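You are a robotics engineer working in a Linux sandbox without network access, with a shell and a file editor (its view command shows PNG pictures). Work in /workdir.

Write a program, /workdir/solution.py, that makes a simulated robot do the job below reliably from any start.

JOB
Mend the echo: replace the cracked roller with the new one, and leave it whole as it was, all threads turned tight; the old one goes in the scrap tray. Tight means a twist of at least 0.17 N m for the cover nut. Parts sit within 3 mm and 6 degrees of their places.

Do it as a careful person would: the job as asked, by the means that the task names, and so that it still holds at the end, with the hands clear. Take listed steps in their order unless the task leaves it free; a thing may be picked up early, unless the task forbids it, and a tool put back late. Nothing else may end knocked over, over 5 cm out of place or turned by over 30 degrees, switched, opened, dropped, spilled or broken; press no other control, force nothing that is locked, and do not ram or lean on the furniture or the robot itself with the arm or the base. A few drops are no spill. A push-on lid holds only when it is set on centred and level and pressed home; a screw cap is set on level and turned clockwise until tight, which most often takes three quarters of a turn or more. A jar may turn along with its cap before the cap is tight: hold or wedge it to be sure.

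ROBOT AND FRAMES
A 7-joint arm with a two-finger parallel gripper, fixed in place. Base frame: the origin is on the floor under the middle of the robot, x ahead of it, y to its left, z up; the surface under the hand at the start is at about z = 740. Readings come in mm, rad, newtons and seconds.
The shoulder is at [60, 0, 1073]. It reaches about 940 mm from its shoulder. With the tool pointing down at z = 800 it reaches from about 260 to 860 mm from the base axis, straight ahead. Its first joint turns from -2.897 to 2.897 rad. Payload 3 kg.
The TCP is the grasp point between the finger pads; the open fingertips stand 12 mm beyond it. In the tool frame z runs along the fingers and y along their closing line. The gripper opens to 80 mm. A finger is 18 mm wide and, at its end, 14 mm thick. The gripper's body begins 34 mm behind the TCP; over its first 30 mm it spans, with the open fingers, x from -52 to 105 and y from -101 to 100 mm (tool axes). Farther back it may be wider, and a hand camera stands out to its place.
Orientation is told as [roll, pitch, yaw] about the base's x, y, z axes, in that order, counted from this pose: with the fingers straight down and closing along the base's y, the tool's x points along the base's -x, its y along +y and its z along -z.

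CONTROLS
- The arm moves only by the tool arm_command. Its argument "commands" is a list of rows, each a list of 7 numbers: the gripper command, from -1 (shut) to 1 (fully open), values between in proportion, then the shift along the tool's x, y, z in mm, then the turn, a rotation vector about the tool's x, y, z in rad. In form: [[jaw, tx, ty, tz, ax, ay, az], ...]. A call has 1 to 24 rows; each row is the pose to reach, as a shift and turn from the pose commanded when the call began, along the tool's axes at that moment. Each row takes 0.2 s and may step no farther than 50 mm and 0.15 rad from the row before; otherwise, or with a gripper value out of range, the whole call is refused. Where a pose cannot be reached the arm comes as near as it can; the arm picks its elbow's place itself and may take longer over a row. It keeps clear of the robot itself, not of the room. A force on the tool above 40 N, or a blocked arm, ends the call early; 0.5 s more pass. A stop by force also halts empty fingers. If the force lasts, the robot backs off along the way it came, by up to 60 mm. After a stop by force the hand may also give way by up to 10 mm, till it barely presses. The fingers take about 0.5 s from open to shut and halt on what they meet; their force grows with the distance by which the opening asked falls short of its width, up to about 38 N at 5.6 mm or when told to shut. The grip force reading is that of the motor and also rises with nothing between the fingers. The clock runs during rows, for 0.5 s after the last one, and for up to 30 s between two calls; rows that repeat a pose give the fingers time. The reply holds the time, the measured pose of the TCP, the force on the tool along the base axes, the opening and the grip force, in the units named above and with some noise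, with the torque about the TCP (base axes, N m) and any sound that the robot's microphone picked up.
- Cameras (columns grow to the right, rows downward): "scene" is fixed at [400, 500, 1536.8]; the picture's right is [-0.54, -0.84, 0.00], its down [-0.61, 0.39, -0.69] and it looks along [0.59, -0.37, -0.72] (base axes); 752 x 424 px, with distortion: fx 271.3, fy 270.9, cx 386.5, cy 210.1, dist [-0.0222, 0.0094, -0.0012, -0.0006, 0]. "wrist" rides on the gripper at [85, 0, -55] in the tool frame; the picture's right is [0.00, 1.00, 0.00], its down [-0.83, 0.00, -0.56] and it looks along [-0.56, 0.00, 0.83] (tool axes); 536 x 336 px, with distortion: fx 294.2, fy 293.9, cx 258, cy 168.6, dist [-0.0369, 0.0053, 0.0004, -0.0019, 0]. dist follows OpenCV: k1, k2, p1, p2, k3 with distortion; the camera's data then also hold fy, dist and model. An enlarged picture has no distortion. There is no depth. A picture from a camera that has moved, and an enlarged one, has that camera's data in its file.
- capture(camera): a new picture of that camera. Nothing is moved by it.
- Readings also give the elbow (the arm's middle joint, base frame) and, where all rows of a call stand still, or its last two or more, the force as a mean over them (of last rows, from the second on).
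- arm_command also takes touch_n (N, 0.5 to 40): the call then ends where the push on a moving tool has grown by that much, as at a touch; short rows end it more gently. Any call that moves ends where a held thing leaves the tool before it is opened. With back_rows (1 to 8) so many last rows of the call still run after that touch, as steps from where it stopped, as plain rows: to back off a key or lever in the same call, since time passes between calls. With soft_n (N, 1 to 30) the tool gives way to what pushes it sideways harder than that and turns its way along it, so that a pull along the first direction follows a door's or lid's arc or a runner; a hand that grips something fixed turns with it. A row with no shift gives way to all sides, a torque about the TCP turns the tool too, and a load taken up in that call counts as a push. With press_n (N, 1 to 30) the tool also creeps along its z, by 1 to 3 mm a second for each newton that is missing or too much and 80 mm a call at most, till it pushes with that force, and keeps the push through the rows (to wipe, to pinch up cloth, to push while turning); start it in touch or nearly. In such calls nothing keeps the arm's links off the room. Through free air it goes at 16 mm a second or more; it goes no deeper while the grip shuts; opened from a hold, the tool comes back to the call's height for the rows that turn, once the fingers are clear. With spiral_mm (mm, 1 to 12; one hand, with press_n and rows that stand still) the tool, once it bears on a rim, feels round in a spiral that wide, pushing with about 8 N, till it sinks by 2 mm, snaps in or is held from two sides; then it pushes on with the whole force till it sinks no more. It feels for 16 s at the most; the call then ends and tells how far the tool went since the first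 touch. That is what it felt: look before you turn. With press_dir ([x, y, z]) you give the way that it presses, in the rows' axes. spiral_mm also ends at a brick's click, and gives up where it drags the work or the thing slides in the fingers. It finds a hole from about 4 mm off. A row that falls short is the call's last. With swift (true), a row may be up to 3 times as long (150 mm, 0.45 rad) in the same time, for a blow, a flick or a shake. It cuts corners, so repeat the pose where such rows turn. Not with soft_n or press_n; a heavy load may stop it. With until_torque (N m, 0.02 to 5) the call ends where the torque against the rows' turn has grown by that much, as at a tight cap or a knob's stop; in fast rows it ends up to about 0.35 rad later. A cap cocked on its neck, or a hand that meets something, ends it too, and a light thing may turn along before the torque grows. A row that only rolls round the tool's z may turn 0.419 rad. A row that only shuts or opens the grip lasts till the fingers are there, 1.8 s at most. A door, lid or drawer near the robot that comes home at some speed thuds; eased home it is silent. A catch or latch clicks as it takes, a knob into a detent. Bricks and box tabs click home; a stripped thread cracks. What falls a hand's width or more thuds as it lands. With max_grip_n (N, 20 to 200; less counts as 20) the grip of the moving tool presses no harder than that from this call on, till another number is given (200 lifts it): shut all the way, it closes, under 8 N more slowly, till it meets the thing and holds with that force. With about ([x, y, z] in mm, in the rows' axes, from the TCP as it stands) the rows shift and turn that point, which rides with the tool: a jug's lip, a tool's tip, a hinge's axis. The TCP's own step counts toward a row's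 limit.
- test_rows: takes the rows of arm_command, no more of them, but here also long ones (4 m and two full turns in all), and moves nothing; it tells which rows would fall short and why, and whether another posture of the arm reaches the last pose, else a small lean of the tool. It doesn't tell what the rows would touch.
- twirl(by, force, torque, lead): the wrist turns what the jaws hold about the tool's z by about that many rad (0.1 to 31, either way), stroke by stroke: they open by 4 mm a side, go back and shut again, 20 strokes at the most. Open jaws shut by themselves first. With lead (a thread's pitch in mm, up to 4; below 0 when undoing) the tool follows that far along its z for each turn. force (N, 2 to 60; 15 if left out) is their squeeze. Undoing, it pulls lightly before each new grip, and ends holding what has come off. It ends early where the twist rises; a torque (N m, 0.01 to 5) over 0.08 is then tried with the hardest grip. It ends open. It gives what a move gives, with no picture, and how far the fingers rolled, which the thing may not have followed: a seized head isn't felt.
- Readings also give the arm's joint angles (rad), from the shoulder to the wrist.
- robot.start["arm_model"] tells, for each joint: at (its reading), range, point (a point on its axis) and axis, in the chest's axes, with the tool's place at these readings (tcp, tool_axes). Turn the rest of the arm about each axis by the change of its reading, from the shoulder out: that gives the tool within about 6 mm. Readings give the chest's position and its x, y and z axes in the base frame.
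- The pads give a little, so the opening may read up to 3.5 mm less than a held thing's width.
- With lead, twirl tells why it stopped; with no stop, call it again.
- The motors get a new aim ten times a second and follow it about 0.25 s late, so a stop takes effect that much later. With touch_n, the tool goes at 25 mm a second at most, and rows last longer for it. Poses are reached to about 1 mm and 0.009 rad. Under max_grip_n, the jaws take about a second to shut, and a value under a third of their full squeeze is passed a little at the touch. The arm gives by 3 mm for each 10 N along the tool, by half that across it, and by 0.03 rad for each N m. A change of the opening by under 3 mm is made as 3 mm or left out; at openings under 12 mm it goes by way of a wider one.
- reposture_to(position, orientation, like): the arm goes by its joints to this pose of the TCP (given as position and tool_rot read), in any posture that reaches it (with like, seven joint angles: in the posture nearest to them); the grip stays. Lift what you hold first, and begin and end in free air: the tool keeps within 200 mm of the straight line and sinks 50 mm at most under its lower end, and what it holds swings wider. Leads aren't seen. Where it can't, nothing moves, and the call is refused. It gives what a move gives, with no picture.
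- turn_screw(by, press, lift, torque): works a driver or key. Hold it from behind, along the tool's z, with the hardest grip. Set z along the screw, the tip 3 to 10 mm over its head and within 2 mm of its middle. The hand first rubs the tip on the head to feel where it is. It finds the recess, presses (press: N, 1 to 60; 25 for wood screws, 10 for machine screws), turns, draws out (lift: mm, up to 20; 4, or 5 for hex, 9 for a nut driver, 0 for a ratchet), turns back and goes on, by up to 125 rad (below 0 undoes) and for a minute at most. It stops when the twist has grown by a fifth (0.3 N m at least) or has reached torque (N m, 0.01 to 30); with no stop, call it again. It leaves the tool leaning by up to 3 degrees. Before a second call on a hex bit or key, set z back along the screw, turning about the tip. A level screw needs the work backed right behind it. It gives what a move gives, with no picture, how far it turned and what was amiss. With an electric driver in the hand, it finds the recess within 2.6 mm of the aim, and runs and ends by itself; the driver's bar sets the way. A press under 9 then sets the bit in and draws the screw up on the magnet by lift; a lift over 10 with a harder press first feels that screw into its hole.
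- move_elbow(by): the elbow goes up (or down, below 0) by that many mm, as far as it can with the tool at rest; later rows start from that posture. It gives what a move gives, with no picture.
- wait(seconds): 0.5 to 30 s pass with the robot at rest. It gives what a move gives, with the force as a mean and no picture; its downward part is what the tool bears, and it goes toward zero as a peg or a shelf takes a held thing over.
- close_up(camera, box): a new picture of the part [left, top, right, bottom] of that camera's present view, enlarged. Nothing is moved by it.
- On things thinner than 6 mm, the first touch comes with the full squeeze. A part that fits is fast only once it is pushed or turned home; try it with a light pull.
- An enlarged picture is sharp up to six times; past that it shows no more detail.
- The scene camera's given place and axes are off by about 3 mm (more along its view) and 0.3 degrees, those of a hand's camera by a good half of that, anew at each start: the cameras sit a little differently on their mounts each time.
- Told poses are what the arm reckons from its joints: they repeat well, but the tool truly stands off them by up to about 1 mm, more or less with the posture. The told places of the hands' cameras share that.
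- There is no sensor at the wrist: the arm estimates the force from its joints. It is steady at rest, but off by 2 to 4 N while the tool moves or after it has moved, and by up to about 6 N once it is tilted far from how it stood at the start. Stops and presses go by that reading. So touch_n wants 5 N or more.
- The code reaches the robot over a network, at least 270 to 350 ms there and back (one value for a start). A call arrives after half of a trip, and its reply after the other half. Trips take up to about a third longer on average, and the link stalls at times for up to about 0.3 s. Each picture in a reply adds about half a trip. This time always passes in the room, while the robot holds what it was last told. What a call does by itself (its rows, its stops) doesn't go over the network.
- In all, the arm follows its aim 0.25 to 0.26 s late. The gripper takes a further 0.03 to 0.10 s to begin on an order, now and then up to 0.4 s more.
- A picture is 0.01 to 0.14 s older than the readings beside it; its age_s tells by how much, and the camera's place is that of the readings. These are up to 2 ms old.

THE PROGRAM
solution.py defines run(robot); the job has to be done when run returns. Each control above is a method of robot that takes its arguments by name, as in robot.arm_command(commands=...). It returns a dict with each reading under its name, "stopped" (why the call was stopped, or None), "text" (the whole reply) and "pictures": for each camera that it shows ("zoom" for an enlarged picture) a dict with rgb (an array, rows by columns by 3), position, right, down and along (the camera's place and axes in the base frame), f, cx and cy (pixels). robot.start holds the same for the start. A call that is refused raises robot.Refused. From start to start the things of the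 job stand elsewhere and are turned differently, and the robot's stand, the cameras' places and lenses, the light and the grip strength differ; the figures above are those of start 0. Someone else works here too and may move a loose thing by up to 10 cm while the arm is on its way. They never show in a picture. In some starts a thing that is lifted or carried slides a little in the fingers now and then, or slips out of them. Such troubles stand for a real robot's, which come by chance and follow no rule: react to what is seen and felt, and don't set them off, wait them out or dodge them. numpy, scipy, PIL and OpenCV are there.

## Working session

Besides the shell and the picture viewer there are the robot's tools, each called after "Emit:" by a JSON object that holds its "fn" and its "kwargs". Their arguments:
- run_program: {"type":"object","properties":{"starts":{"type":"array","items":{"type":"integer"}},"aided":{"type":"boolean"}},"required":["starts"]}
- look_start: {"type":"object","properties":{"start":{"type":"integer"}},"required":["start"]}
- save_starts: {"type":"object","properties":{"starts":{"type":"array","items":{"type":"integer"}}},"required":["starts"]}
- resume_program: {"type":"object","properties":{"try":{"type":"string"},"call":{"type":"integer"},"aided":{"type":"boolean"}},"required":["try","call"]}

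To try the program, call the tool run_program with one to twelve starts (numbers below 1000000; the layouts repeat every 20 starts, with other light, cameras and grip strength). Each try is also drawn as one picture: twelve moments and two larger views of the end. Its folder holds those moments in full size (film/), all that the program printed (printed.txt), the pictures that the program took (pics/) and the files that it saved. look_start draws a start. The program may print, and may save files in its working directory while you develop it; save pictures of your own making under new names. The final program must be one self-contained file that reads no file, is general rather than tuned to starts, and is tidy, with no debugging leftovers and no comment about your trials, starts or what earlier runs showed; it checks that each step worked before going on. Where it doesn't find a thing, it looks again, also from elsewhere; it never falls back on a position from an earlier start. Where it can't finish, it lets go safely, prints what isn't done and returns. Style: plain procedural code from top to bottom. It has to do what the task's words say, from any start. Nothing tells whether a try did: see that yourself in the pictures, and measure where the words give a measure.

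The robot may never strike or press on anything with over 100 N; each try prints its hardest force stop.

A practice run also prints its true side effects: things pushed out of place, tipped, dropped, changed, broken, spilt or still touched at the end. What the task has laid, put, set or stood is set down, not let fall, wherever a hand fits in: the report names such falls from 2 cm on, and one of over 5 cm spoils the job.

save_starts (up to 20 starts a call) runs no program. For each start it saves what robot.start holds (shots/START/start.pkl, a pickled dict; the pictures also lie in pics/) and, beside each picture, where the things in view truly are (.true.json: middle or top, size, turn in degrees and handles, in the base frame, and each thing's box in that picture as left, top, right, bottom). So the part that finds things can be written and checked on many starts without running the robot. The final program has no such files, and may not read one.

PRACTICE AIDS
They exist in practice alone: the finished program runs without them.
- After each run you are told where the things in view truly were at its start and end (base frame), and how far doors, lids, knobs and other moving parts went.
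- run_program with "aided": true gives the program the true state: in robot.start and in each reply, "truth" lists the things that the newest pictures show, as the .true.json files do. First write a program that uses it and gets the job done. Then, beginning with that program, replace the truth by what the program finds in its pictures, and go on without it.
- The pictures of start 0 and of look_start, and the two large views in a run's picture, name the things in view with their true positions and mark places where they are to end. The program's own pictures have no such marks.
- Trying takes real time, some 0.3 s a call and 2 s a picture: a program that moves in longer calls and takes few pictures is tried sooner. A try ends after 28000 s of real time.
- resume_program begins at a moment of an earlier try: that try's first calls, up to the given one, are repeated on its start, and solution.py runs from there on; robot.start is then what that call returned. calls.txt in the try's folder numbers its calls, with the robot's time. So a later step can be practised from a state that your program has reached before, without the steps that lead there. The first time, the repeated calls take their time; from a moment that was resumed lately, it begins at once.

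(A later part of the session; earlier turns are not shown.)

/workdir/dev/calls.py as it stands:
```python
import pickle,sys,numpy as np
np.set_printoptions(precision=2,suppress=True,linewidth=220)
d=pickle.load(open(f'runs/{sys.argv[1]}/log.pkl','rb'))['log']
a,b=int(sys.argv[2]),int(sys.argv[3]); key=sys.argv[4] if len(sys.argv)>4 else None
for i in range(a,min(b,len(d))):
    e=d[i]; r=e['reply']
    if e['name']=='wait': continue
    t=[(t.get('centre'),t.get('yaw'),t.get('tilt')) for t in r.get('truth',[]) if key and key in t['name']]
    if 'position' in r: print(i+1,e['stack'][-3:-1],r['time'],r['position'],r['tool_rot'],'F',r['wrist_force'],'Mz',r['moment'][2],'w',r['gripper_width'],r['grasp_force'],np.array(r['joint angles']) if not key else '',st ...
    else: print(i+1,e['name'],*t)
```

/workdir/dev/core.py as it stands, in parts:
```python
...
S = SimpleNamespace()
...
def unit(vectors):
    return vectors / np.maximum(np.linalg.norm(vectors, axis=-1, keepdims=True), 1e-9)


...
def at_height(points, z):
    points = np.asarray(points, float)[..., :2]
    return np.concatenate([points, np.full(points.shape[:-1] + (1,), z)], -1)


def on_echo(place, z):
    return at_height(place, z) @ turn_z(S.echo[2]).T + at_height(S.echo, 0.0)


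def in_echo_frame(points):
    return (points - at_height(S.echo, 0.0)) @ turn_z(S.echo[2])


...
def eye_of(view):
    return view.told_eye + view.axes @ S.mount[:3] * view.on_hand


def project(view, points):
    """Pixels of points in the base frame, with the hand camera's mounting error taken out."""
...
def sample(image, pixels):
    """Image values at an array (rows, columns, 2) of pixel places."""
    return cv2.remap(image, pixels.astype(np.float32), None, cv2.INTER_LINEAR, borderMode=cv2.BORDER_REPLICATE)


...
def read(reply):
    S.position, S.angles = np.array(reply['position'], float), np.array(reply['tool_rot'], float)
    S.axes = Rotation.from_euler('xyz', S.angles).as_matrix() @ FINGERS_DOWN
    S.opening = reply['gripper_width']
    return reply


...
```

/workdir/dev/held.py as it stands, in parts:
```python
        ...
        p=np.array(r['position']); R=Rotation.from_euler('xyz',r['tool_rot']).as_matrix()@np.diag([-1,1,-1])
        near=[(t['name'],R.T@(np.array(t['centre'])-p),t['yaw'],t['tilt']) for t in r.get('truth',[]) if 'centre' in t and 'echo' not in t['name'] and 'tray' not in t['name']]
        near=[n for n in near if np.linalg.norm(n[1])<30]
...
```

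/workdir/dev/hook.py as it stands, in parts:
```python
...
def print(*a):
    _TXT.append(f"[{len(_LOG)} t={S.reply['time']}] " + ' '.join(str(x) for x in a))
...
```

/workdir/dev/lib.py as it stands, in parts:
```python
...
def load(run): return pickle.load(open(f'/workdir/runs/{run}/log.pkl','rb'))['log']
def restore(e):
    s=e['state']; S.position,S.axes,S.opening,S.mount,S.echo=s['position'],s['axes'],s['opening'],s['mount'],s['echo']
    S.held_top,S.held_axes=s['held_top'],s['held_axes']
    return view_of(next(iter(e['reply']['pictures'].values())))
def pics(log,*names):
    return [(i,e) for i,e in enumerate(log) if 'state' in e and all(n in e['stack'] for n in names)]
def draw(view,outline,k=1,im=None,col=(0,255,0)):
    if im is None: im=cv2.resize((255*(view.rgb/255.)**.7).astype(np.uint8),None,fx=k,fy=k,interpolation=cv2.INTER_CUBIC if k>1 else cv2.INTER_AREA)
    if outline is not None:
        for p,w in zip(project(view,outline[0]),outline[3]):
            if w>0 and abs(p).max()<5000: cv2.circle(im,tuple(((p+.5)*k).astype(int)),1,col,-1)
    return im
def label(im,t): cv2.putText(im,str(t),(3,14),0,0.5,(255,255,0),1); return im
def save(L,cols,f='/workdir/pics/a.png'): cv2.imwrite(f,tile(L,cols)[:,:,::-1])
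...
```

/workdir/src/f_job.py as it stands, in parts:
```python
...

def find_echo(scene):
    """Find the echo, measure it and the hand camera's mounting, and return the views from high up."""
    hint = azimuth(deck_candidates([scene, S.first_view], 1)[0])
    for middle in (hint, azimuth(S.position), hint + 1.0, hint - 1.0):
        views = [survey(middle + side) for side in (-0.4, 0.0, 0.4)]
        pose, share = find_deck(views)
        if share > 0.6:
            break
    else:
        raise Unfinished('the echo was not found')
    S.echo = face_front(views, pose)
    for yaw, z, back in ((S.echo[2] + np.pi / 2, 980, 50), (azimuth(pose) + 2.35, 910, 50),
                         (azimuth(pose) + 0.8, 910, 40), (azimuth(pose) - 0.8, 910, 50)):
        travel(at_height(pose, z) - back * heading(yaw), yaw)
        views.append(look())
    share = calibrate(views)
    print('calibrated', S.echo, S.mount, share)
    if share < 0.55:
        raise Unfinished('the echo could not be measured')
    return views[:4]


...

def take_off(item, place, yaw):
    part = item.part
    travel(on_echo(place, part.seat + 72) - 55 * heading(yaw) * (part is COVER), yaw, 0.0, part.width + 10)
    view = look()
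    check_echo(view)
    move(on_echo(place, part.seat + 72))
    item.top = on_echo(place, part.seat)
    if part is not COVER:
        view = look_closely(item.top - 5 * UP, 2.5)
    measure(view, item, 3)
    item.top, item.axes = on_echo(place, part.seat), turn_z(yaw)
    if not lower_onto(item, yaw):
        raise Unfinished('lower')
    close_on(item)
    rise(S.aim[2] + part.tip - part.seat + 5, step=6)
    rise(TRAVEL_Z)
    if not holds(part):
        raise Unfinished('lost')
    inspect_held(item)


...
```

```bash
cd /workdir && sed -i "s/if 'centre' in t and 'echo'/if 'yaw' in t and 'centre' in t and 'echo'/" dev/held.py; python3 dev/held.py 017_start4{2,5,7,8} 017_start5{0,2} | grep '^[*=L]'; python3 dev/calls.py 017_start51 86 96 nut | cut -c1-330;  python3 dev/calls.py 017_start51 103 112 cover | cut -c1-330; python3 dev/calls.py 017_start51 194 211 'head cover' | cut -c1-330
```

```text
== 017_start42
* 88 take_nut_off>is_fast>move 225.2 cover nut [-2.5 -0.3  7.9] yaw 20 tilt 0 w 22.4 43.7
== 017_start45
== 017_start47
* 54 take_nut_off>park>set_down 129.2 cover nut [ 0.8 -0.3  6.1] yaw -8 tilt 0 w 22.8 44.4
* 92 take_nut_off>is_fast>move 230.2 cover nut [-3.7  0.5  7.9] yaw 16 tilt 0 w 22.4 45.4
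* 95 take_nut_off>is_fast>move 236.4 cover nut [-1.4  0.6  6.5] yaw 15 tilt 1 w 22.4 45.0
== 017_start48
* 58 take_nut_off>park>set_down 138.6 cover nut [-0.8  1.1  7.1] yaw -44 tilt 0 w 22.6 47.0
== 017_start50
* 50 take_nut_off>is_fast>move 127.2 cover nut [0.  0.9 7.5] yaw 15 tilt 1 w 22.7 36.1
* 130 park>set_down>move 291.9 roller cap [ 0.8 -0.8 10.7] yaw -90 tilt 1 w 17.1 30.7
* 216 put_on>travel>move 430.7 head cover [ 0.  -1.1  5.5] yaw -1 tilt 0 w 49.7 21.0
* 285 screw_on>put_on>steer 572.2 cover nut [-0.4  0.8  6.7] yaw 45 tilt 0 w 22.7 35.9
== 017_start52
87 ['take_nut_off', 'swing_back'] 210.4 [549.3, 145.1, 855.4] [-0.002, -0.004, -0.982] F [0.2, 0.7, 0.9] Mz -0.02 w 31.7 0.1    ([456.0, 39.0, 747.0], 32.0, 0) ([549.0, 145.0, 848.0], 140.0, 0)
88 ['take_nut_off', 'stroke'] 213.4 [549.6, 144.6, 855.8] [0.002, 0.004, 2.163] F [1.9, -3.1, 1.9] Mz -0.29 w 22.8 35.5    ([456.0, 39.0, 747.0], 32.0, 0) ([549.0, 145.0, 848.0], -40.0, 0)
89 ['is_fast', 'move'] 214.4 [549.1, 144.7, 859.9] [0.0, 0.005, 2.166] F [2.7, -2.5, 0.0] Mz -0.23 w 22.8 34.8    ([456.0, 39.0, 747.0], 32.0, 0) ([549.0, 146.0, 853.0], -40.0, 0)
90 ['rise', 'move'] 215.6 [549.0, 145.5, 878.0] [0.002, 0.004, 2.162] F [-0.1, 0.2, 0.2] Mz -0.14 w 0.0 26.9  stopped in row 1:   ([456.0, 39.0, 747.0], 32.0, 0) ([540.0, 159.0, 848.0], 36.0, 90)
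91 close_up ([456.0, 39.0, 747.0], 32.0, 0) ([540.0, 159.0, 848.0], 36.0, 90)
92 ['travel', 'move'] 219.6 [553.4, -34.6, 877.9] [0.0, -0.004, 0.257] F [-1.2, -0.2, 0.6] Mz -0.1 w 0.0 27.2    ([456.0, 39.0, 747.0], 32.0, 0) ([540.0, 159.0, 848.0], 36.0, 90)
93 ['travel', 'move'] 221.1 [553.5, -34.4, 799.8] [0.0, 0.0, 0.262] F [-0.1, -0.7, 1.0] Mz -0.07 w 0.0 27.0    ([456.0, 39.0, 747.0], 32.0, 0) ([540.0, 159.0, 848.0], 36.0, 90)
94 close_up ([456.0, 39.0, 747.0], 32.0, 0) ([540.0, 159.0, 848.0], 36.0, 90)
95 ['set_down', 'move'] 223.9 [553.7, -34.8, 760.7] [0.0, 0.0, 0.262] F [0.3, -0.6, 0.9] Mz -0.02 w 0.0 27.1    ([456.0, 39.0, 747.0], 32.0, 0) ([540.0, 159.0, 848.0], 36.0, 90)
96 ['set_down', 'move'] 225.9 [553.9, -34.1, 752.3] [0.0, 0.0, 0.262] F [1.1, 0.3, 1.6] Mz 0.11 w 0.0 27.5    ([456.0, 39.0, 747.0], 32.0, 0) ([540.0, 159.0, 848.0], 36.0, 90)
104 ['steer', 'move'] 240.0 [475.5, 211.3, 831.2] [0.0, -0.002, 2.409] F [-0.2, -0.3, 1.8] Mz 0.1 w 60.1 0.1    ([477.0, 211.0, 826.0], -42.0, 0) ([456.0, 39.0, 747.0], 32.0, 0) ([540.0, 159.0, 848.0], 36.0, 90)
105 ['close_on', 'set_grip'] 242.1 [475.5, 211.0, 831.2] [0.0, -0.002, 2.409] F [-0.4, -0.7, 2.4] Mz 0.07 w 49.8 21.4    ([477.0, 211.0, 826.0], -42.0, 0) ([456.0, 39.0, 747.0], 32.0, 0) ([540.0, 159.0, 848.0], 36.0, 90)
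106 ['rise', 'move'] 243.7 [476.1, 210.2, 850.3] [0.0, -0.002, 2.409] F [0.2, 0.7, 0.0] Mz -0.02 w 49.8 21.2    ([476.0, 210.0, 844.0], -42.0, 4) ([456.0, 39.0, 747.0], 32.0, 0) ([548.0, 163.0, 860.0], 32.0, 85)
107 ['rise', 'move'] 244.7 [475.8, 210.4, 878.2] [0.0, -0.002, 2.407] F [-0.4, -0.6, -0.7] Mz 0.01 w 49.8 21.0    ([476.0, 210.0, 872.0], -42.0, 4) ([456.0, 39.0, 747.0], 32.0, 0) ([542.0, 118.0, 814.0], 48.0, 90)
108 capture ([476.0, 210.0, 872.0], -42.0, 4) ([456.0, 39.0, 747.0], 32.0, 0) ([536.0, 112.0, 814.0], 48.0, 90)
109 ['travel', 'move'] 248.2 [421.5, 506.4, 877.7] [-0.003, 0.0, 2.098] F [-0.4, -0.1, -0.1] Mz -0.02 w 49.8 21.0    ([421.0, 506.0, 872.0], -60.0, 4) ([456.0, 39.0, 747.0], 32.0, 0) ([531.0, 106.0, 814.0], 48.0, 90)
110 ['travel', 'move'] 249.6 [421.2, 506.2, 800.4] [-0.003, -0.002, 2.1] F [-0.7, 0.5, -0.3] Mz -0.19 w 49.8 21.6    ([421.0, 506.0, 794.0], -60.0, 4) ([456.0, 39.0, 747.0], 32.0, 0) ([531.0, 106.0, 814.0], 48.0, 90)
111 capture ([421.0, 506.0, 794.0], -60.0, 4) ([456.0, 39.0, 747.0], 32.0, 0) ([531.0, 106.0, 814.0], 48.0, 90)
112 ['set_down', 'move'] 252.3 [421.2, 506.0, 761.3] [-0.003, 0.0, 2.1] F [-0.7, 0.4, 1.8] Mz -0.04 w 49.8 21.7    ([421.0, 506.0, 755.0], -60.0, 4) ([456.0, 39.0, 747.0], 32.0, 0) ([531.0, 106.0, 814.0], 48.0, 90)
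195 capture ([421.0, 507.0, 750.0], -60.0, 0)
196 ['pick_up', 'move'] 378.0 [422.0, 506.2, 819.8] [0.002, 0.002, 2.096] F [-0.7, 0.8, 0.0] Mz -0.1 w 63.4 0.1    ([421.0, 507.0, 750.0], -60.0, 0)
197 ['steer', 'move'] 380.7 [421.3, 506.3, 773.4] [0.0, -0.002, 2.098] F [0.4, 0.3, -0.3] Mz -0.03 w 63.4 0.0    ([421.0, 507.0, 750.0], -60.0, 0)
198 ['steer', 'move'] 382.2 [421.4, 506.7, 755.5] [0.002, -0.002, 2.089] F [0.4, 1.0, 0.9] Mz -0.11 w 63.4 0.0    ([421.0, 507.0, 750.0], -60.0, 0)
199 ['close_on', 'set_grip'] 384.1 [421.3, 506.5, 755.5] [0.0, -0.002, 2.089] F [0.2, 0.9, 0.8] Mz -0.12 w 49.8 21.2    ([421.0, 507.0, 750.0], -60.0, 0)
200 capture ([421.0, 507.0, 750.0], -60.0, 0)
201 ['rise', 'move'] 386.3 [420.9, 506.7, 877.7] [0.004, -0.002, 2.089] F [-0.4, -0.3, -1.0] Mz -0.09 w 49.8 20.6    ([421.0, 507.0, 872.0], -60.0, 0)
202 ['travel', 'move'] 389.3 [476.1, 211.0, 877.8] [0.007, -0.003, 2.405] F [-1.5, 0.3, -1.2] Mz 0.02 w 49.5 20.6    ([481.0, 207.0, 871.0], -42.0, 0)
203 ['travel', 'move'] 390.3 [476.2, 210.5, 856.1] [0.0, -0.004, 2.403] F [-0.7, -0.9, -0.1] Mz 0.08 w 49.5 21.1    ([481.0, 207.0, 849.0], -42.0, 0)
204 capture ([481.0, 207.0, 849.0], -42.0, 0)
205 capture ([481.0, 207.0, 849.0], -42.0, 0)
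206 ['steer', 'move'] 392.2 [477.1, 211.9, 851.5] [0.002, -0.004, 2.412] F [-0.9, -0.8, 0.5] Mz -0.14 w 49.5 21.3    ([482.0, 208.0, 845.0], -42.0, 0)
207 ['steer', 'move'] 393.2 [476.2, 210.2, 847.9] [0.0, -0.004, 2.404] F [-0.5, 0.0, 0.5] Mz 0.07 w 49.5 20.9    ([481.0, 206.0, 841.0], -42.0, 0)
208 ['steer', 'move'] 394.4 [476.5, 210.2, 847.4] [0.002, -0.004, 2.404] F [-1.3, -0.3, 4.0] Mz 0.01 w 49.5 20.6  stopped in row 1:   ([481.0, 206.0, 840.0], -42.0, 0)
209 ['mend', 'put_on'] 411.6 [476.6, 211.6, 847.2] [0.002, 0.0, 2.419] F [1.3, 0.1, 8.8] Mz -0.19 w 49.5 20.1    ([481.0, 208.0, 840.0], -41.0, 0)
210 capture ([481.0, 208.0, 840.0], -41.0, 0)
```

```bash
cd /workdir && python3 dev/calls.py 017_start49 101 110 'head cover' | cut -c1-330; python3 dev/calls.py 017_start44 48 58 nut | cut -c1-330;python3 dev/calls.py 017_start44 103 111 'head cover' | cut -c1-330; python3 dev/calls.py 017_start46 48 56 nut | cut -c1-330
```

```text
102 ['steer', 'move'] 234.3 [511.7, 127.8, 831.5] [0.002, 0.003, 2.417] F [-0.7, 0.8, 1.8] Mz -0.06 w 60.1 0.0    ([512.0, 128.0, 826.0], -42.0, 0)
103 ['close_on', 'set_grip'] 235.8 [511.5, 127.8, 831.5] [0.002, 0.003, 2.417] F [-0.7, 0.9, 1.7] Mz -0.06 w 49.7 24.2    ([512.0, 128.0, 826.0], -42.0, 0)
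104 ['rise', 'move'] 237.4 [511.2, 127.3, 850.2] [0.002, 0.003, 2.417] F [-0.1, 1.3, 1.0] Mz -0.06 w 49.1 21.8    ([511.0, 128.0, 829.0], -42.0, 0)
105 ['rise', 'move'] 238.4 [511.0, 127.7, 877.4] [0.002, 0.003, 2.417] F [2.0, 0.0, 0.8] Mz -0.2 w 49.1 23.4    ([511.0, 128.0, 856.0], -42.0, 3)
106 capture ([512.0, 128.0, 856.0], -42.0, 3)
107 ['travel', 'move'] 240.8 [453.0, 217.7, 878.2] [-0.002, 0.004, 1.89] F [0.1, -0.2, 0.4] Mz -0.03 w 19.5 0.1  stopped in row 4:   ([487.0, 131.0, 827.0], -40.0, 23)
108 capture ([487.0, 131.0, 827.0], -40.0, 23)
49 ['rise', 'move'] 119.5 [508.1, 130.1, 878.3] [0.0, -0.002, 2.155] F [1.9, -0.3, -1.1] Mz -0.05 w 22.6 45.0    ([508.0, 130.0, 871.0], -44.0, 0) ([630.0, -24.0, 844.0], -52.0, 0)
50 close_up ([508.0, 130.0, 871.0], -44.0, 0) ([630.0, -24.0, 844.0], -52.0, 0)
51 ['travel', 'move'] 125.0 [436.1, 196.9, 878.1] [-0.002, 0.002, -0.642] F [0.7, 0.0, -1.0] Mz 0.03 w 22.6 45.3    ([436.0, 197.0, 871.0], 156.0, 0) ([630.0, -24.0, 844.0], -52.0, 0)
52 ['travel', 'move'] 126.1 [433.0, 200.3, 878.0] [-0.001, 0.002, -0.785] F [1.8, 0.1, -0.8] Mz 0.05 w 22.6 44.6    ([433.0, 200.0, 871.0], 147.0, 0) ([630.0, -24.0, 844.0], -52.0, 0)
53 ['travel', 'move'] 127.5 [432.2, 200.6, 800.0] [-0.001, 0.002, -0.785] F [2.4, -0.1, -0.2] Mz -0.05 w 22.6 45.5    ([432.0, 201.0, 789.0], 149.0, 0) ([630.0, -24.0, 844.0], -52.0, 0)
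54 close_up ([432.0, 201.0, 789.0], 149.0, 0) ([630.0, -24.0, 844.0], -52.0, 0)
55 ['set_down', 'move'] 129.4 [432.8, 201.1, 786.9] [-0.001, 0.002, -0.785] F [0.5, -0.9, -0.3] Mz -0.03 w 0.0 35.0  stopped in row 1:   ([432.0, 201.0, 747.0], 150.0, 0) ([630.0, -24.0, 844.0], -52.0, 0)
56 ['let_go', 'set_grip'] 130.7 [432.7, 201.0, 787.1] [-0.001, 0.002, -0.785] F [0.6, -1.1, -0.3] Mz 0.0 w 35.1 0.1    ([432.0, 201.0, 747.0], 150.0, 0) ([630.0, -24.0, 844.0], -52.0, 0)
57 ['rise', 'move'] 132.2 [431.8, 201.2, 878.3] [-0.002, 0.001, -0.784] F [2.8, 0.1, -1.0] Mz -0.04 w 35.1 0.0    ([432.0, 201.0, 747.0], 150.0, 0) ([630.0, -24.0, 844.0], -52.0, 0)
58 ['rise', 'move'] 133.2 [432.3, 201.2, 915.1] [0.0, 0.002, -0.786] F [1.9, 1.0, -0.4] Mz 0.02 w 35.1 0.0    ([432.0, 201.0, 747.0], 150.0, 0) ([630.0, -24.0, 844.0], -52.0, 0)
104 ['steer', 'move'] 247.2 [568.4, 52.6, 830.6] [-0.002, 0.007, 2.239] F [2.3, 0.2, -0.2] Mz -0.06 w 59.5 0.0    ([569.0, 52.0, 826.0], -52.0, 0)
105 ['close_on', 'set_grip'] 248.9 [568.4, 52.3, 830.4] [-0.002, 0.007, 2.239] F [2.3, 0.2, -0.1] Mz -0.05 w 49.9 20.9    ([569.0, 52.0, 826.0], -52.0, 0)
106 ['rise', 'move'] 250.6 [568.7, 52.8, 849.1] [-0.002, 0.007, 2.239] F [1.0, -0.9, -2.4] Mz -0.03 w 49.9 22.0    ([569.0, 52.0, 845.0], -52.0, 0)
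107 ['rise', 'move'] 251.7 [567.9, 52.1, 876.8] [0.0, 0.004, 2.241] F [2.8, -0.2, -0.8] Mz 0.07 w 49.9 21.4    ([568.0, 52.0, 873.0], -52.0, 0)
108 capture ([569.0, 52.0, 873.0], -52.0, 0)
109 ['travel', 'move'] 255.6 [575.6, 356.8, 876.0] [-0.003, 0.005, 1.046] F [2.4, -0.5, -0.5] Mz -0.02 w 35.6 0.0  stopped in row 11: thud ([570.0, 368.0, 750.0], -130.0, 0)
110 capture ([570.0, 368.0, 750.0], -130.0, 0)
49 ['take_nut_off', 'swing_back'] 118.9 [435.8, 370.5, 856.4] [0.002, -0.002, -0.499] F [0.8, 0.3, 0.8] Mz 0.0 w 31.9 0.0    ([437.0, 370.0, 848.0], -2.0, 0) ([633.0, 367.0, 844.0], -1.0, 0)
50 ['take_nut_off', 'stroke'] 121.9 [436.8, 370.0, 856.4] [-0.005, 0.005, 2.651] F [2.5, -3.1, 1.5] Mz -0.03 w 23.0 37.0    ([437.0, 370.0, 849.0], 178.0, 1) ([633.0, 367.0, 844.0], -1.0, 0)
51 ['is_fast', 'move'] 122.9 [436.3, 370.2, 860.6] [-0.005, 0.005, 2.651] F [1.3, -2.0, -2.9] Mz -0.1 w 23.0 37.3    ([437.0, 371.0, 853.0], 178.0, 1) ([633.0, 367.0, 844.0], -1.0, 0)
52 ['rise', 'move'] 123.9 [435.6, 370.4, 877.9] [-0.006, 0.003, 2.646] F [1.3, 1.0, 0.5] Mz -0.03 w 23.0 37.0    ([436.0, 371.0, 870.0], 178.0, 1) ([633.0, 367.0, 844.0], -1.0, 0)
53 close_up ([435.0, 371.0, 870.0], 178.0, 1) ([633.0, 367.0, 844.0], -1.0, 0)
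54 ['travel', 'move'] 126.3 [345.4, 342.0, 878.1] [-0.009, -0.003, 1.861] F [1.2, -0.7, 0.9] Mz 0.03 w 0.0 28.0  stopped in row 6:  thud ([279.0, 323.0, 747.0], 80.0, 180) ([633.0, 367.0, 844.0], -1.0, 0)
55 capture ([279.0, 323.0, 747.0], 80.0, 180) ([633.0, 367.0, 844.0], -1.0, 0)
```

```bash
cd /workdir && cat > dev/t6.py <<'E'
exec(open('/workdir/dev/lib.py').read())
L=[]
for run,idx in (('017_start51',[90,107,209]),('017_start49',[105,107]),('017_start46',[52,54]),('017_start44',[53,107,109])):
    log=load(run)
    for i in idx:
        v=restore(log[i]); im=draw(v,None,1)
        im=cv2.resize(im,(536,336))
        L.append(label(im,f'{run[4:]} {i}'))
save(L,3)
E
python3 dev/t6.py; ls runs/017_start46/film
```

```text
00_0s.png
01_10s.png
02_22s.png
03_39s.png
04_51s.png
05_63s.png
06_70s.png
07_82s.png
08_94s.png
09_106s.png
10_119s.png
11_127s.png
```

View /workdir/pics/a.png

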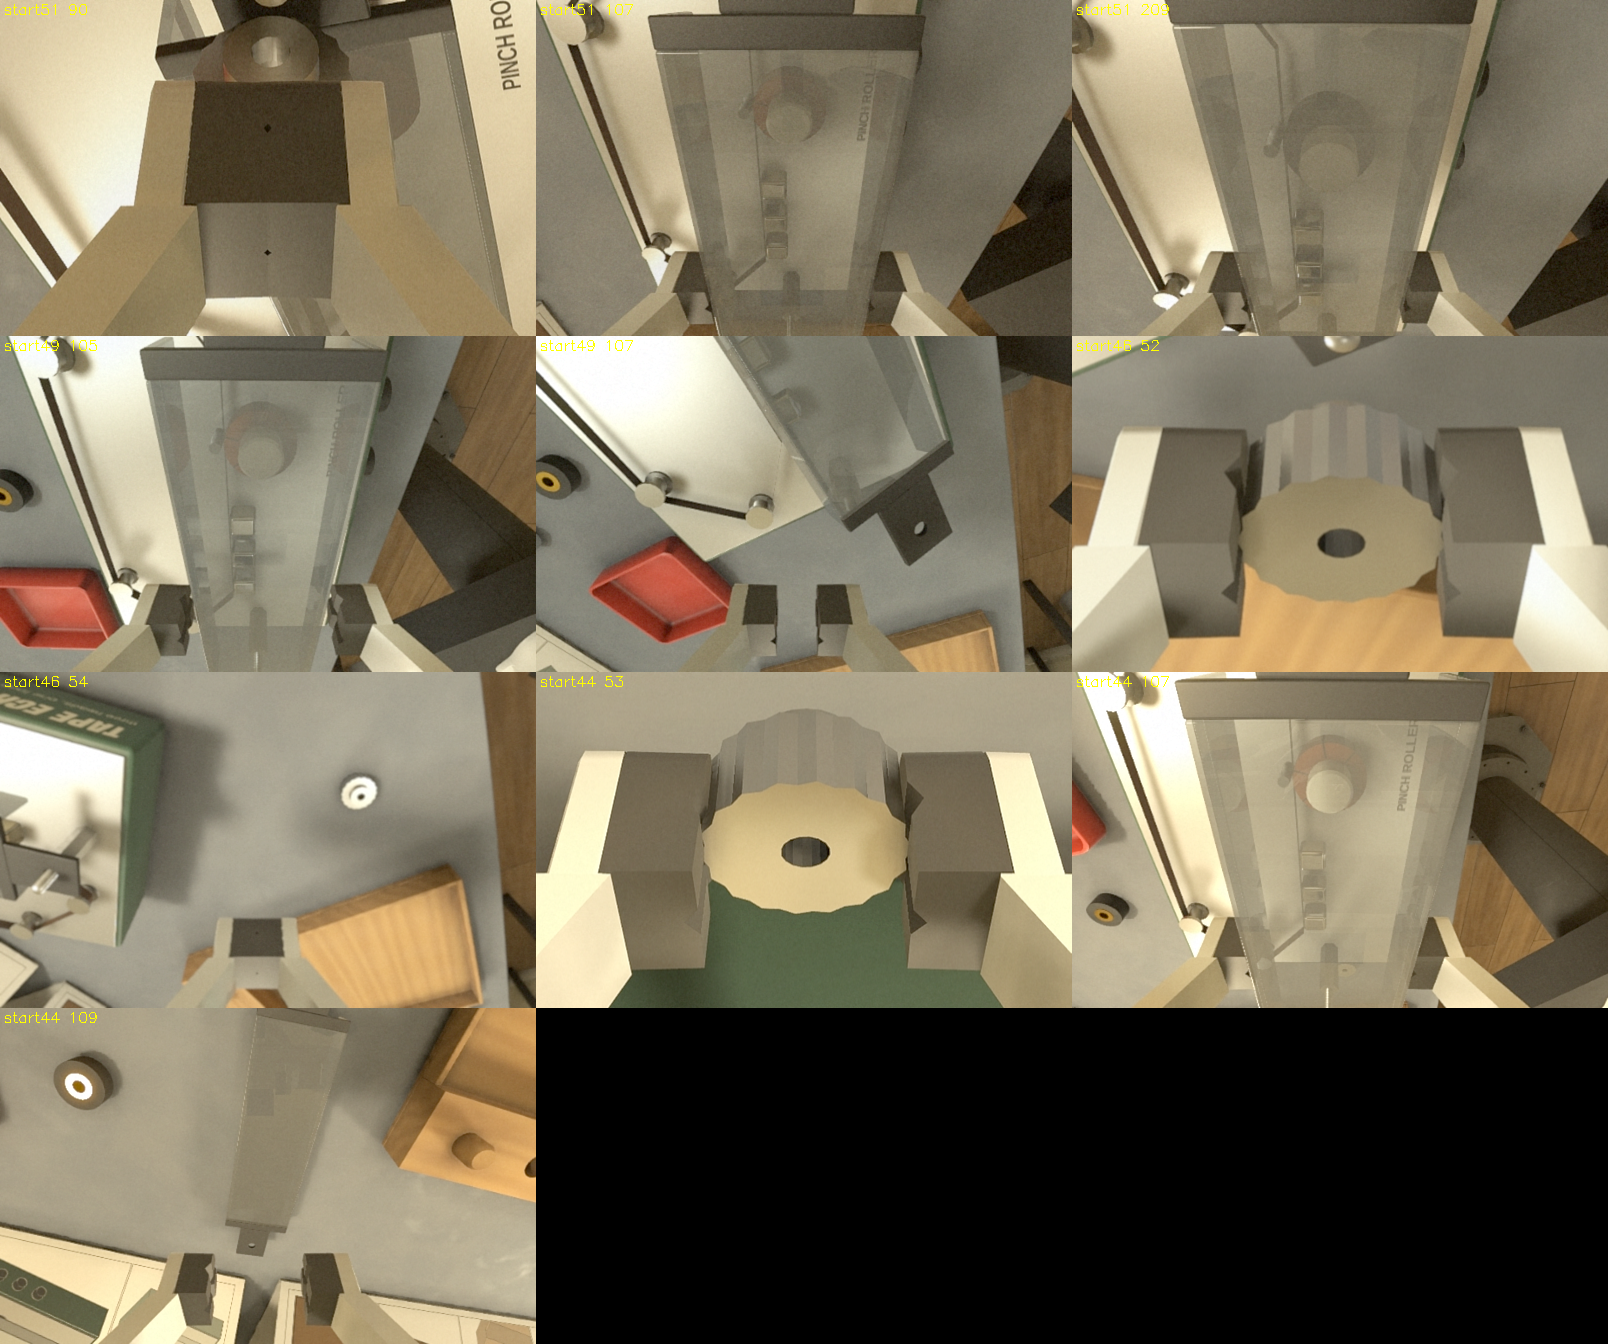

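```bash
cd /workdir && cat > dev/t7.py <<'E'
exec(open('/workdir/dev/lib.py').read())
L=[]
log=load('017_start45')
P=[(i,e) for i,e in pics(log) if e['name']=='capture' and ('take_off' in e['stack'] or 'put_on' in e['stack'] or 'find_echo' in e['stack'])]
for i,e in P:
    print(i,e['stack'][1:],e['state']['position'])
sel=[P[k] for k in (3,4,5,6,9,10)]
for i,e in sel:
    v=restore(e)
    if i<20: S.echo=sel[-1][1]['state']['echo']; S.mount=sel[-1][1]['state']['mount']
    g=np.stack(np.meshgrid(np.arange(-130,130,1/3),np.arange(95,-100,-1/3)),-1)
    im=sample(v.rgb,project(v,on_echo(g,802))).copy()
    for x in range(-120,121,20): cv2.line(im,(int((x+130)*3),0),(int((x+130)*3),8),(255,0,0),1); cv2.putText(im,str(x),(int((x+130)*3)-12,22),0,0.35,(255,0,0),1)
    for y in range(-80,81,20): cv2.line(im,(0,int((95-y)*3)),(8,int((95-y)*3)),(255,0,0),1); cv2.putText(im,str(y),(10,int((95-y)*3)+4),0,0.35,(255,0,0),1)
    L.append(label(im,i))
save(L,2)
E
python3 dev/t7.py
```

```text
3 ['find_echo', 'survey', 'look'] [ 547.6   41.  1070.3]
7 ['find_echo', 'survey', 'look'] [ 494.2  227.8 1069.6]
11 ['find_echo', 'survey', 'look'] [ 370.9  378.8 1070. ]
13 ['find_echo', 'look'] [584.3 264.2 980.1]
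15 ['find_echo', 'look'] [667.6 284.2 909.9]
17 ['find_echo', 'look'] [608.5 260.4 909.2]
19 ['find_echo', 'look'] [571.7 314.2 909.6]
100 ['take_off', 'look'] [639.7 241.3 908.5]
107 ['take_off', 'inspect_held', 'look'] [600.6 280.5 878.2]
117 ['take_off', 'look'] [625.  253.8 902.5]
135 ['take_off', 'look'] [626.7 255.6 890. ]
165 ['put_on', 'look'] [626.4 254.7 852.2]
183 ['put_on', 'look'] [625.6 255.2 851.6]
202 ['put_on', 'look'] [602.  280.7 854.1]
203 ['put_on', 'inspect_held', 'look'] [602.  280.7 854.1]
220 ['screw_on', 'put_on', 'look'] [532.3 349.8 871.5]
266 ['screw_on', 'put_on', 'look'] [670.8 211.1 871.7]
```

View /workdir/pics/a.png

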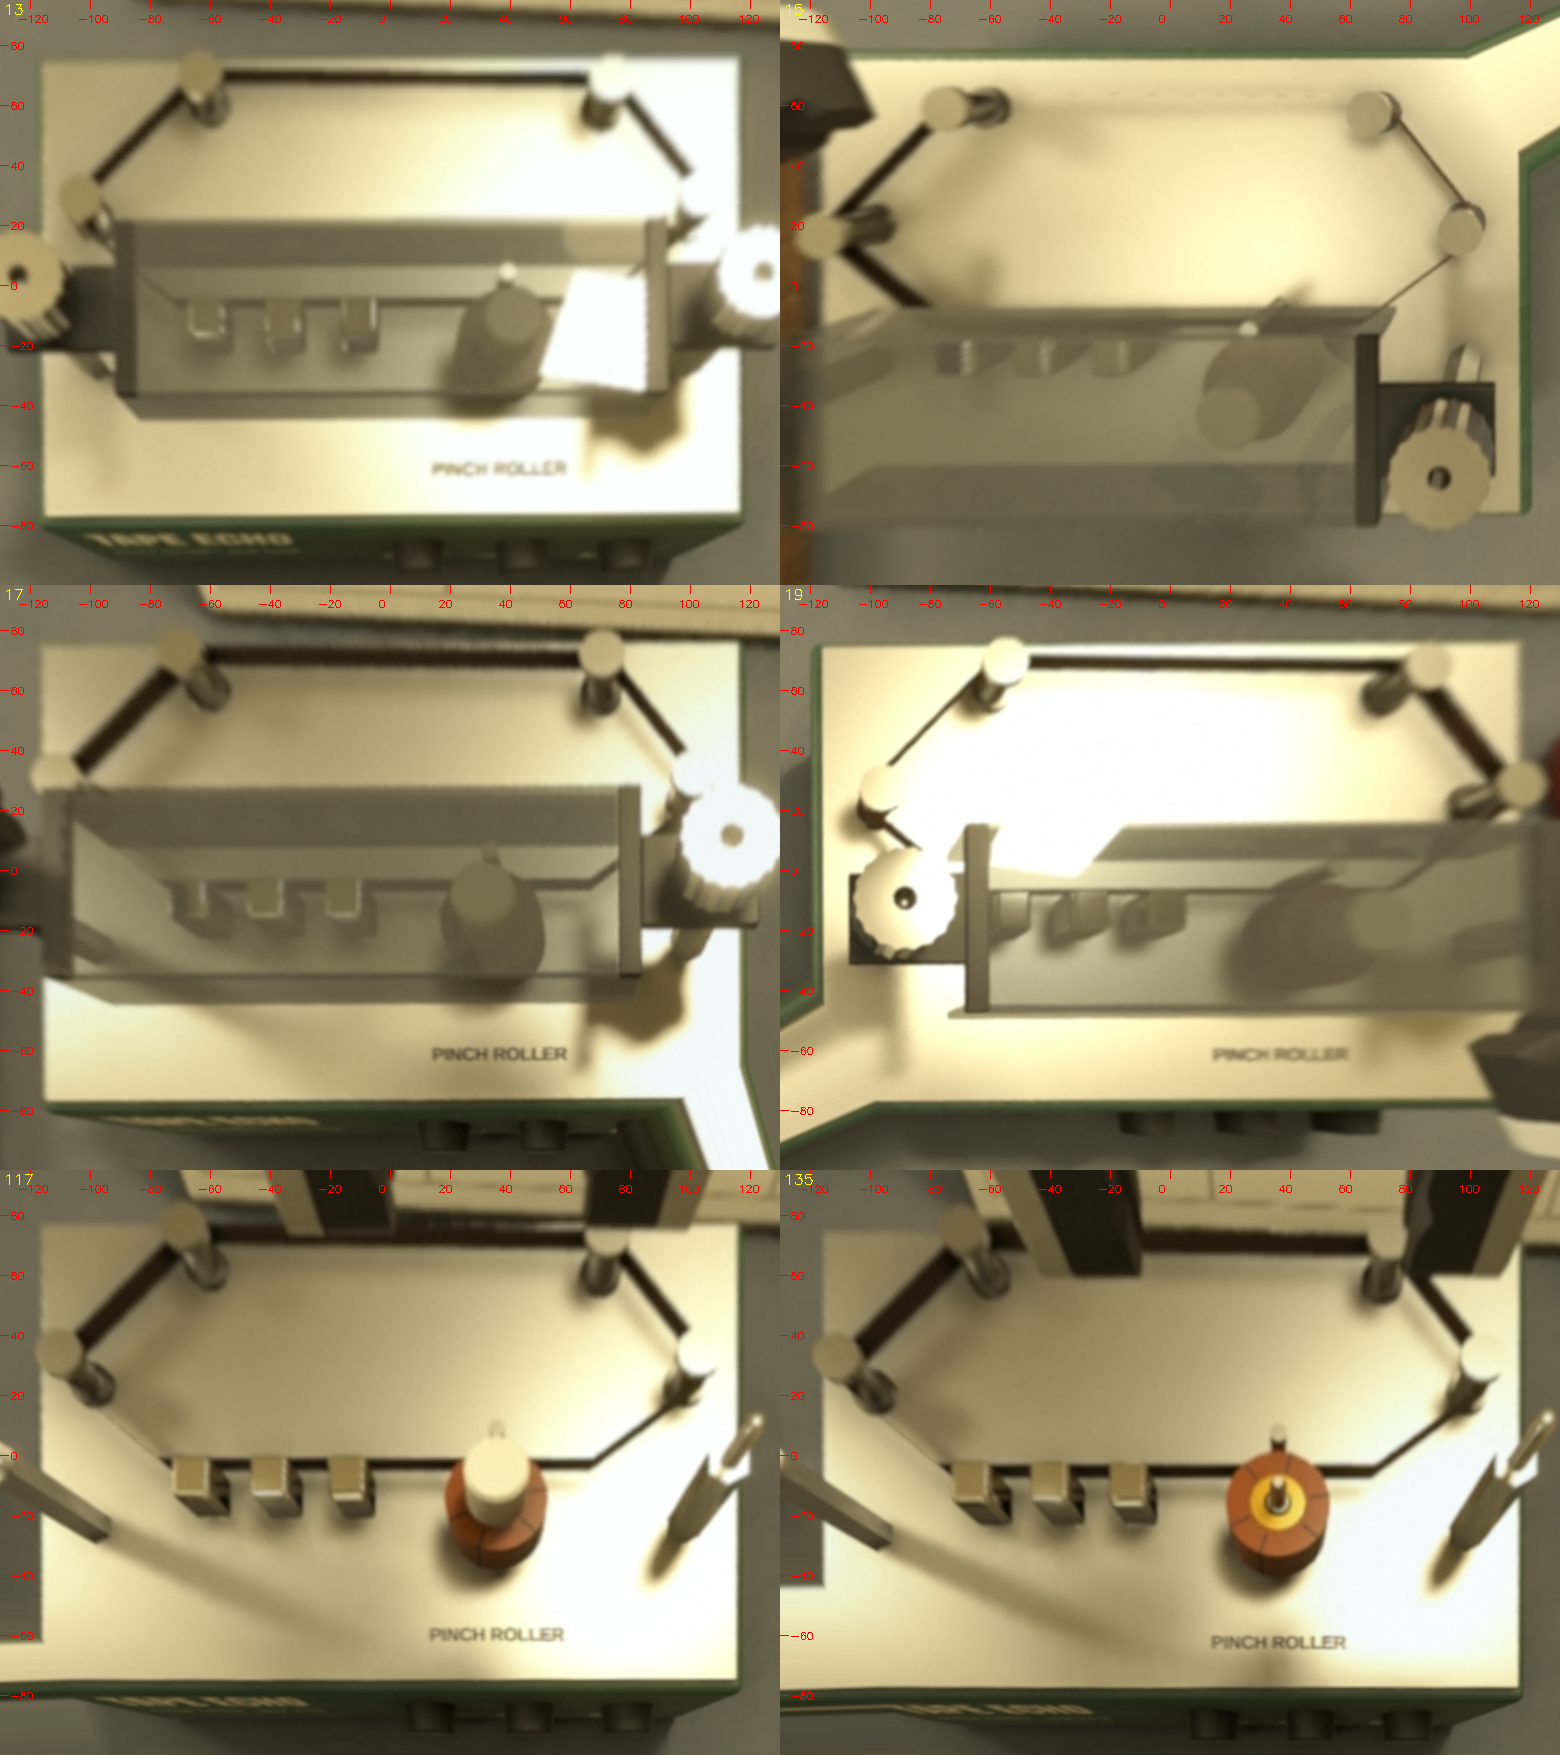

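```bash
cd /workdir && cat > dev/t8.py <<'E'
exec(open('/workdir/dev/lib.py').read())
log=load('017_start45')
ref=log[117]['state']
eyes={}
for i in (13,15,17,19,117,135):
    v=restore(log[i]); S.echo=log[135]['state']['echo']; S.mount=ref['mount']
    eyes[i]=in_echo_frame(eye_of(v))
F={'A':{13:(-63.5,70),15:(-75,59),17:(-70,74),19:(-55,69),117:(-67,77)},
'B':{13:(73.5,69),15:(66,57),17:(70.5,72),19:(85.5,67)},
'C':{13:(-103,29),15:(-116,16),17:(-111,32),19:(-96,27),117:(-110,34)},
'D':{15:(96.5,18),19:(117,29),117:(102,34)},
'h1':{13:(-61,-11),117:(-63,-7),15:(-72,-24),17:(-65,-9)},
'h2':{13:(-36,-11),117:(-38,-7),15:(-45,-24),17:(-40,-9),19:(-28,-13)},
'h3':{13:(-11,-11),117:(-13,-7),15:(-19,-24),17:(-14,-9),19:(-2,-13)},
'capstan':{13:(39,5),15:(26,-15),117:(35.5,9),135:(36,8)}}
for n,obs in F.items():
    A=np.zeros((3,3));b=np.zeros(3)
    for i,p in obs.items():
        d=unit(at_height(p,802)-eyes[i]); M=np.eye(3)-np.outer(d,d); A+=M; b+=M@eyes[i]
    print(n,np.linalg.solve(A,b))
E
python3 dev/t8.py; python3 dev/calls.py 017_start42 265 270 | cut -c1-260;  python3 dev/calls.py 017_start47 88 96 nut | cut -c1-260; python3 dev/calls.py 017_start50 254 260 nut | cut -c1-260; cat runs/017_start44/printed.txt | tail -30
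```

```text
A [-59.36  59.57 814.67]
B [ 69.89  57.52 814.56]
C [-97.2   20.29 815.03]
D [ 97.6   21.68 814.91]
h1 [-56.15 -16.57 814.46]
h2 [-33.25 -16.42 813.46]
h3 [ -9.37 -16.51 813.6 ]
capstan [ 36.1   -6.04 819.98]
266 ['screw_on', 'stroke'] 542.3 [535.1, 210.5, 852.0] [0.0, 0.0, -0.85] F [-5.4, 1.4, 2.1] Mz 0.33 w 22.4 43.8 [ 0.19  0.3   0.21  2.33 -0.13  0.52  1.36]  
267 ['screw_on', 'swing_back'] 545.8 [537.9, 209.1, 851.9] [-0.002, 0.003, 2.288] F [0.5, 0.6, -0.7] Mz 0.09 w 32.4 0.0 [-0.36  0.41  0.74  2.3  -0.51  0.58 -1.52]  
268 ['screw_on', 'stroke'] 546.9 [536.4, 208.1, 851.6] [0.002, 0.004, 2.286] F [0.8, 0.0, -0.5] Mz 0.0 w 22.4 44.1 [-0.36  0.41  0.74  2.31 -0.51  0.59 -1.52] stopped in row 1:  
269 ['screw_on', 'swing_back'] 548.6 [537.5, 208.8, 851.6] [0.002, 0.004, 2.286] F [0.8, -0.3, -0.4] Mz 0.18 w 32.4 0.1 [-0.36  0.41  0.74  2.3  -0.51  0.59 -1.51]  
270 ['screw_on', 'stroke'] 551.7 [533.9, 209.9, 851.2] [0.0, 0.004, -0.85] F [-7.5, 0.5, 1.2] Mz 0.12 w 22.4 44.1 [ 0.23  0.3   0.18  2.33 -0.1   0.52  1.34]  
89 ['take_nut_off', 'stroke'] 223.2 [519.9, 99.3, 854.1] [0.002, -0.002, 2.089] F [1.1, -4.9, 0.6] Mz -0.06 w 22.4 45.7    ([429.0, 450.0, 747.0], 82.0, 0) ([519.0, 101.0, 848.0], -44.0, 0)
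90 ['is_fast', 'move'] 224.5 [519.2, 99.1, 854.1] [0.002, -0.002, 2.091] F [-1.3, -1.0, 0.5] Mz -0.1 w 22.4 44.9  stopped in row 1:   ([429.0, 450.0, 747.0], 82.0, 0) ([519.0, 100.0, 848.0], -44.0, 0)
91 ['take_nut_off', 'swing_back'] 227.9 [519.9, 105.1, 856.1] [0.004, 0.0, -1.061] F [-0.4, 0.9, -0.3] Mz -0.06 w 32.8 0.0    ([429.0, 450.0, 747.0], 82.0, 0) ([519.0, 100.0, 848.0], -44.0, 0)
92 ['take_nut_off', 'stroke'] 229.0 [517.0, 102.9, 856.1] [-0.002, 0.0, -1.061] F [1.0, 1.9, 1.0] Mz -0.05 w 24.8 3.4  stopped in row 1:   ([429.0, 450.0, 747.0], 82.0, 0) ([519.0, 100.0, 848.0], -45.0, 0)
93 ['is_fast', 'move'] 230.2 [516.9, 103.0, 855.9] [-0.011, 0.004, -1.063] F [-3.4, 0.7, 1.4] Mz -0.12 w 22.4 45.4  stopped in row 1:   ([429.0, 450.0, 747.0], 82.0, 0) ([519.0, 100.0, 848.0], -45.0, 0)
94 ['take_nut_off', 'swing_back'] 232.2 [521.6, 102.9, 856.2] [0.007, 0.0, -1.049] F [-0.5, 1.1, 0.3] Mz -0.14 w 32.4 0.1    ([429.0, 450.0, 747.0], 82.0, 0) ([519.0, 100.0, 848.0], -45.0, 0)
95 ['take_nut_off', 'stroke'] 235.3 [521.4, 99.6, 855.1] [-0.002, 0.007, 2.084] F [-2.7, -9.8, 1.0] Mz 0.02 w 22.4 44.9    ([429.0, 450.0, 747.0], 82.0, 0) ([520.0, 101.0, 849.0], 134.0, 0)
96 ['is_fast', 'move'] 236.4 [521.2, 100.1, 859.5] [-0.002, 0.007, 2.084] F [-0.8, -7.3, -2.3] Mz -0.04 w 22.4 45.0    ([429.0, 450.0, 747.0], 82.0, 0) ([520.0, 101.0, 853.0], 134.0, 1)
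255 ['screw_on', 'swing_back'] 508.8 [446.5, 158.0, 853.4] [0.0, 0.007, 2.265] F [-1.6, 1.5, 1.4] Mz 0.08 w 32.6 0.0    ([445.0, 156.0, 846.0], -36.0, 0) ([513.0, 441.0, 747.0], -75.0, 0)
256 ['screw_on', 'stroke'] 511.9 [445.7, 156.1, 852.5] [-0.002, -0.004, -0.878] F [-0.5, -3.8, -1.7] Mz 0.06 w 22.7 36.2    ([445.0, 156.0, 845.0], 144.0, 0) ([513.0, 441.0, 747.0], -75.0, 0)
257 ['screw_on', 'swing_back'] 515.4 [445.9, 158.0, 852.9] [0.0, 0.005, 2.262] F [-0.5, 2.0, -0.2] Mz 0.03 w 31.7 0.0    ([445.0, 156.0, 845.0], 144.0, 0) ([513.0, 441.0, 747.0], -75.0, 0)
258 ['screw_on', 'stroke'] 516.4 [444.3, 156.8, 852.8] [0.007, 0.005, 2.264] F [0.1, 3.0, 0.2] Mz -0.02 w 22.6 36.5  stopped in row 1:   ([445.0, 156.0, 845.0], 144.0, 0) ([513.0, 441.0, 747.0], -75.0, 0)
259 ['screw_on', 'swing_back'] 517.9 [446.2, 157.5, 852.4] [0.0, 0.0, 2.253] F [-0.5, 0.8, 1.2] Mz -0.01 w 32.6 0.0    ([445.0, 156.0, 845.0], 144.0, 0) ([513.0, 441.0, 747.0], -75.0, 0)
260 ['screw_on', 'stroke'] 522.2 [445.6, 155.4, 851.5] [0.002, 0.0, -0.888] F [-2.8, -4.0, 0.0] Mz 0.16 w 22.7 36.2    ([445.0, 156.0, 845.0], -35.0, 0) ([513.0, 441.0, 747.0], -75.0, 0)
[109 t=255.6] Not done: travel
```

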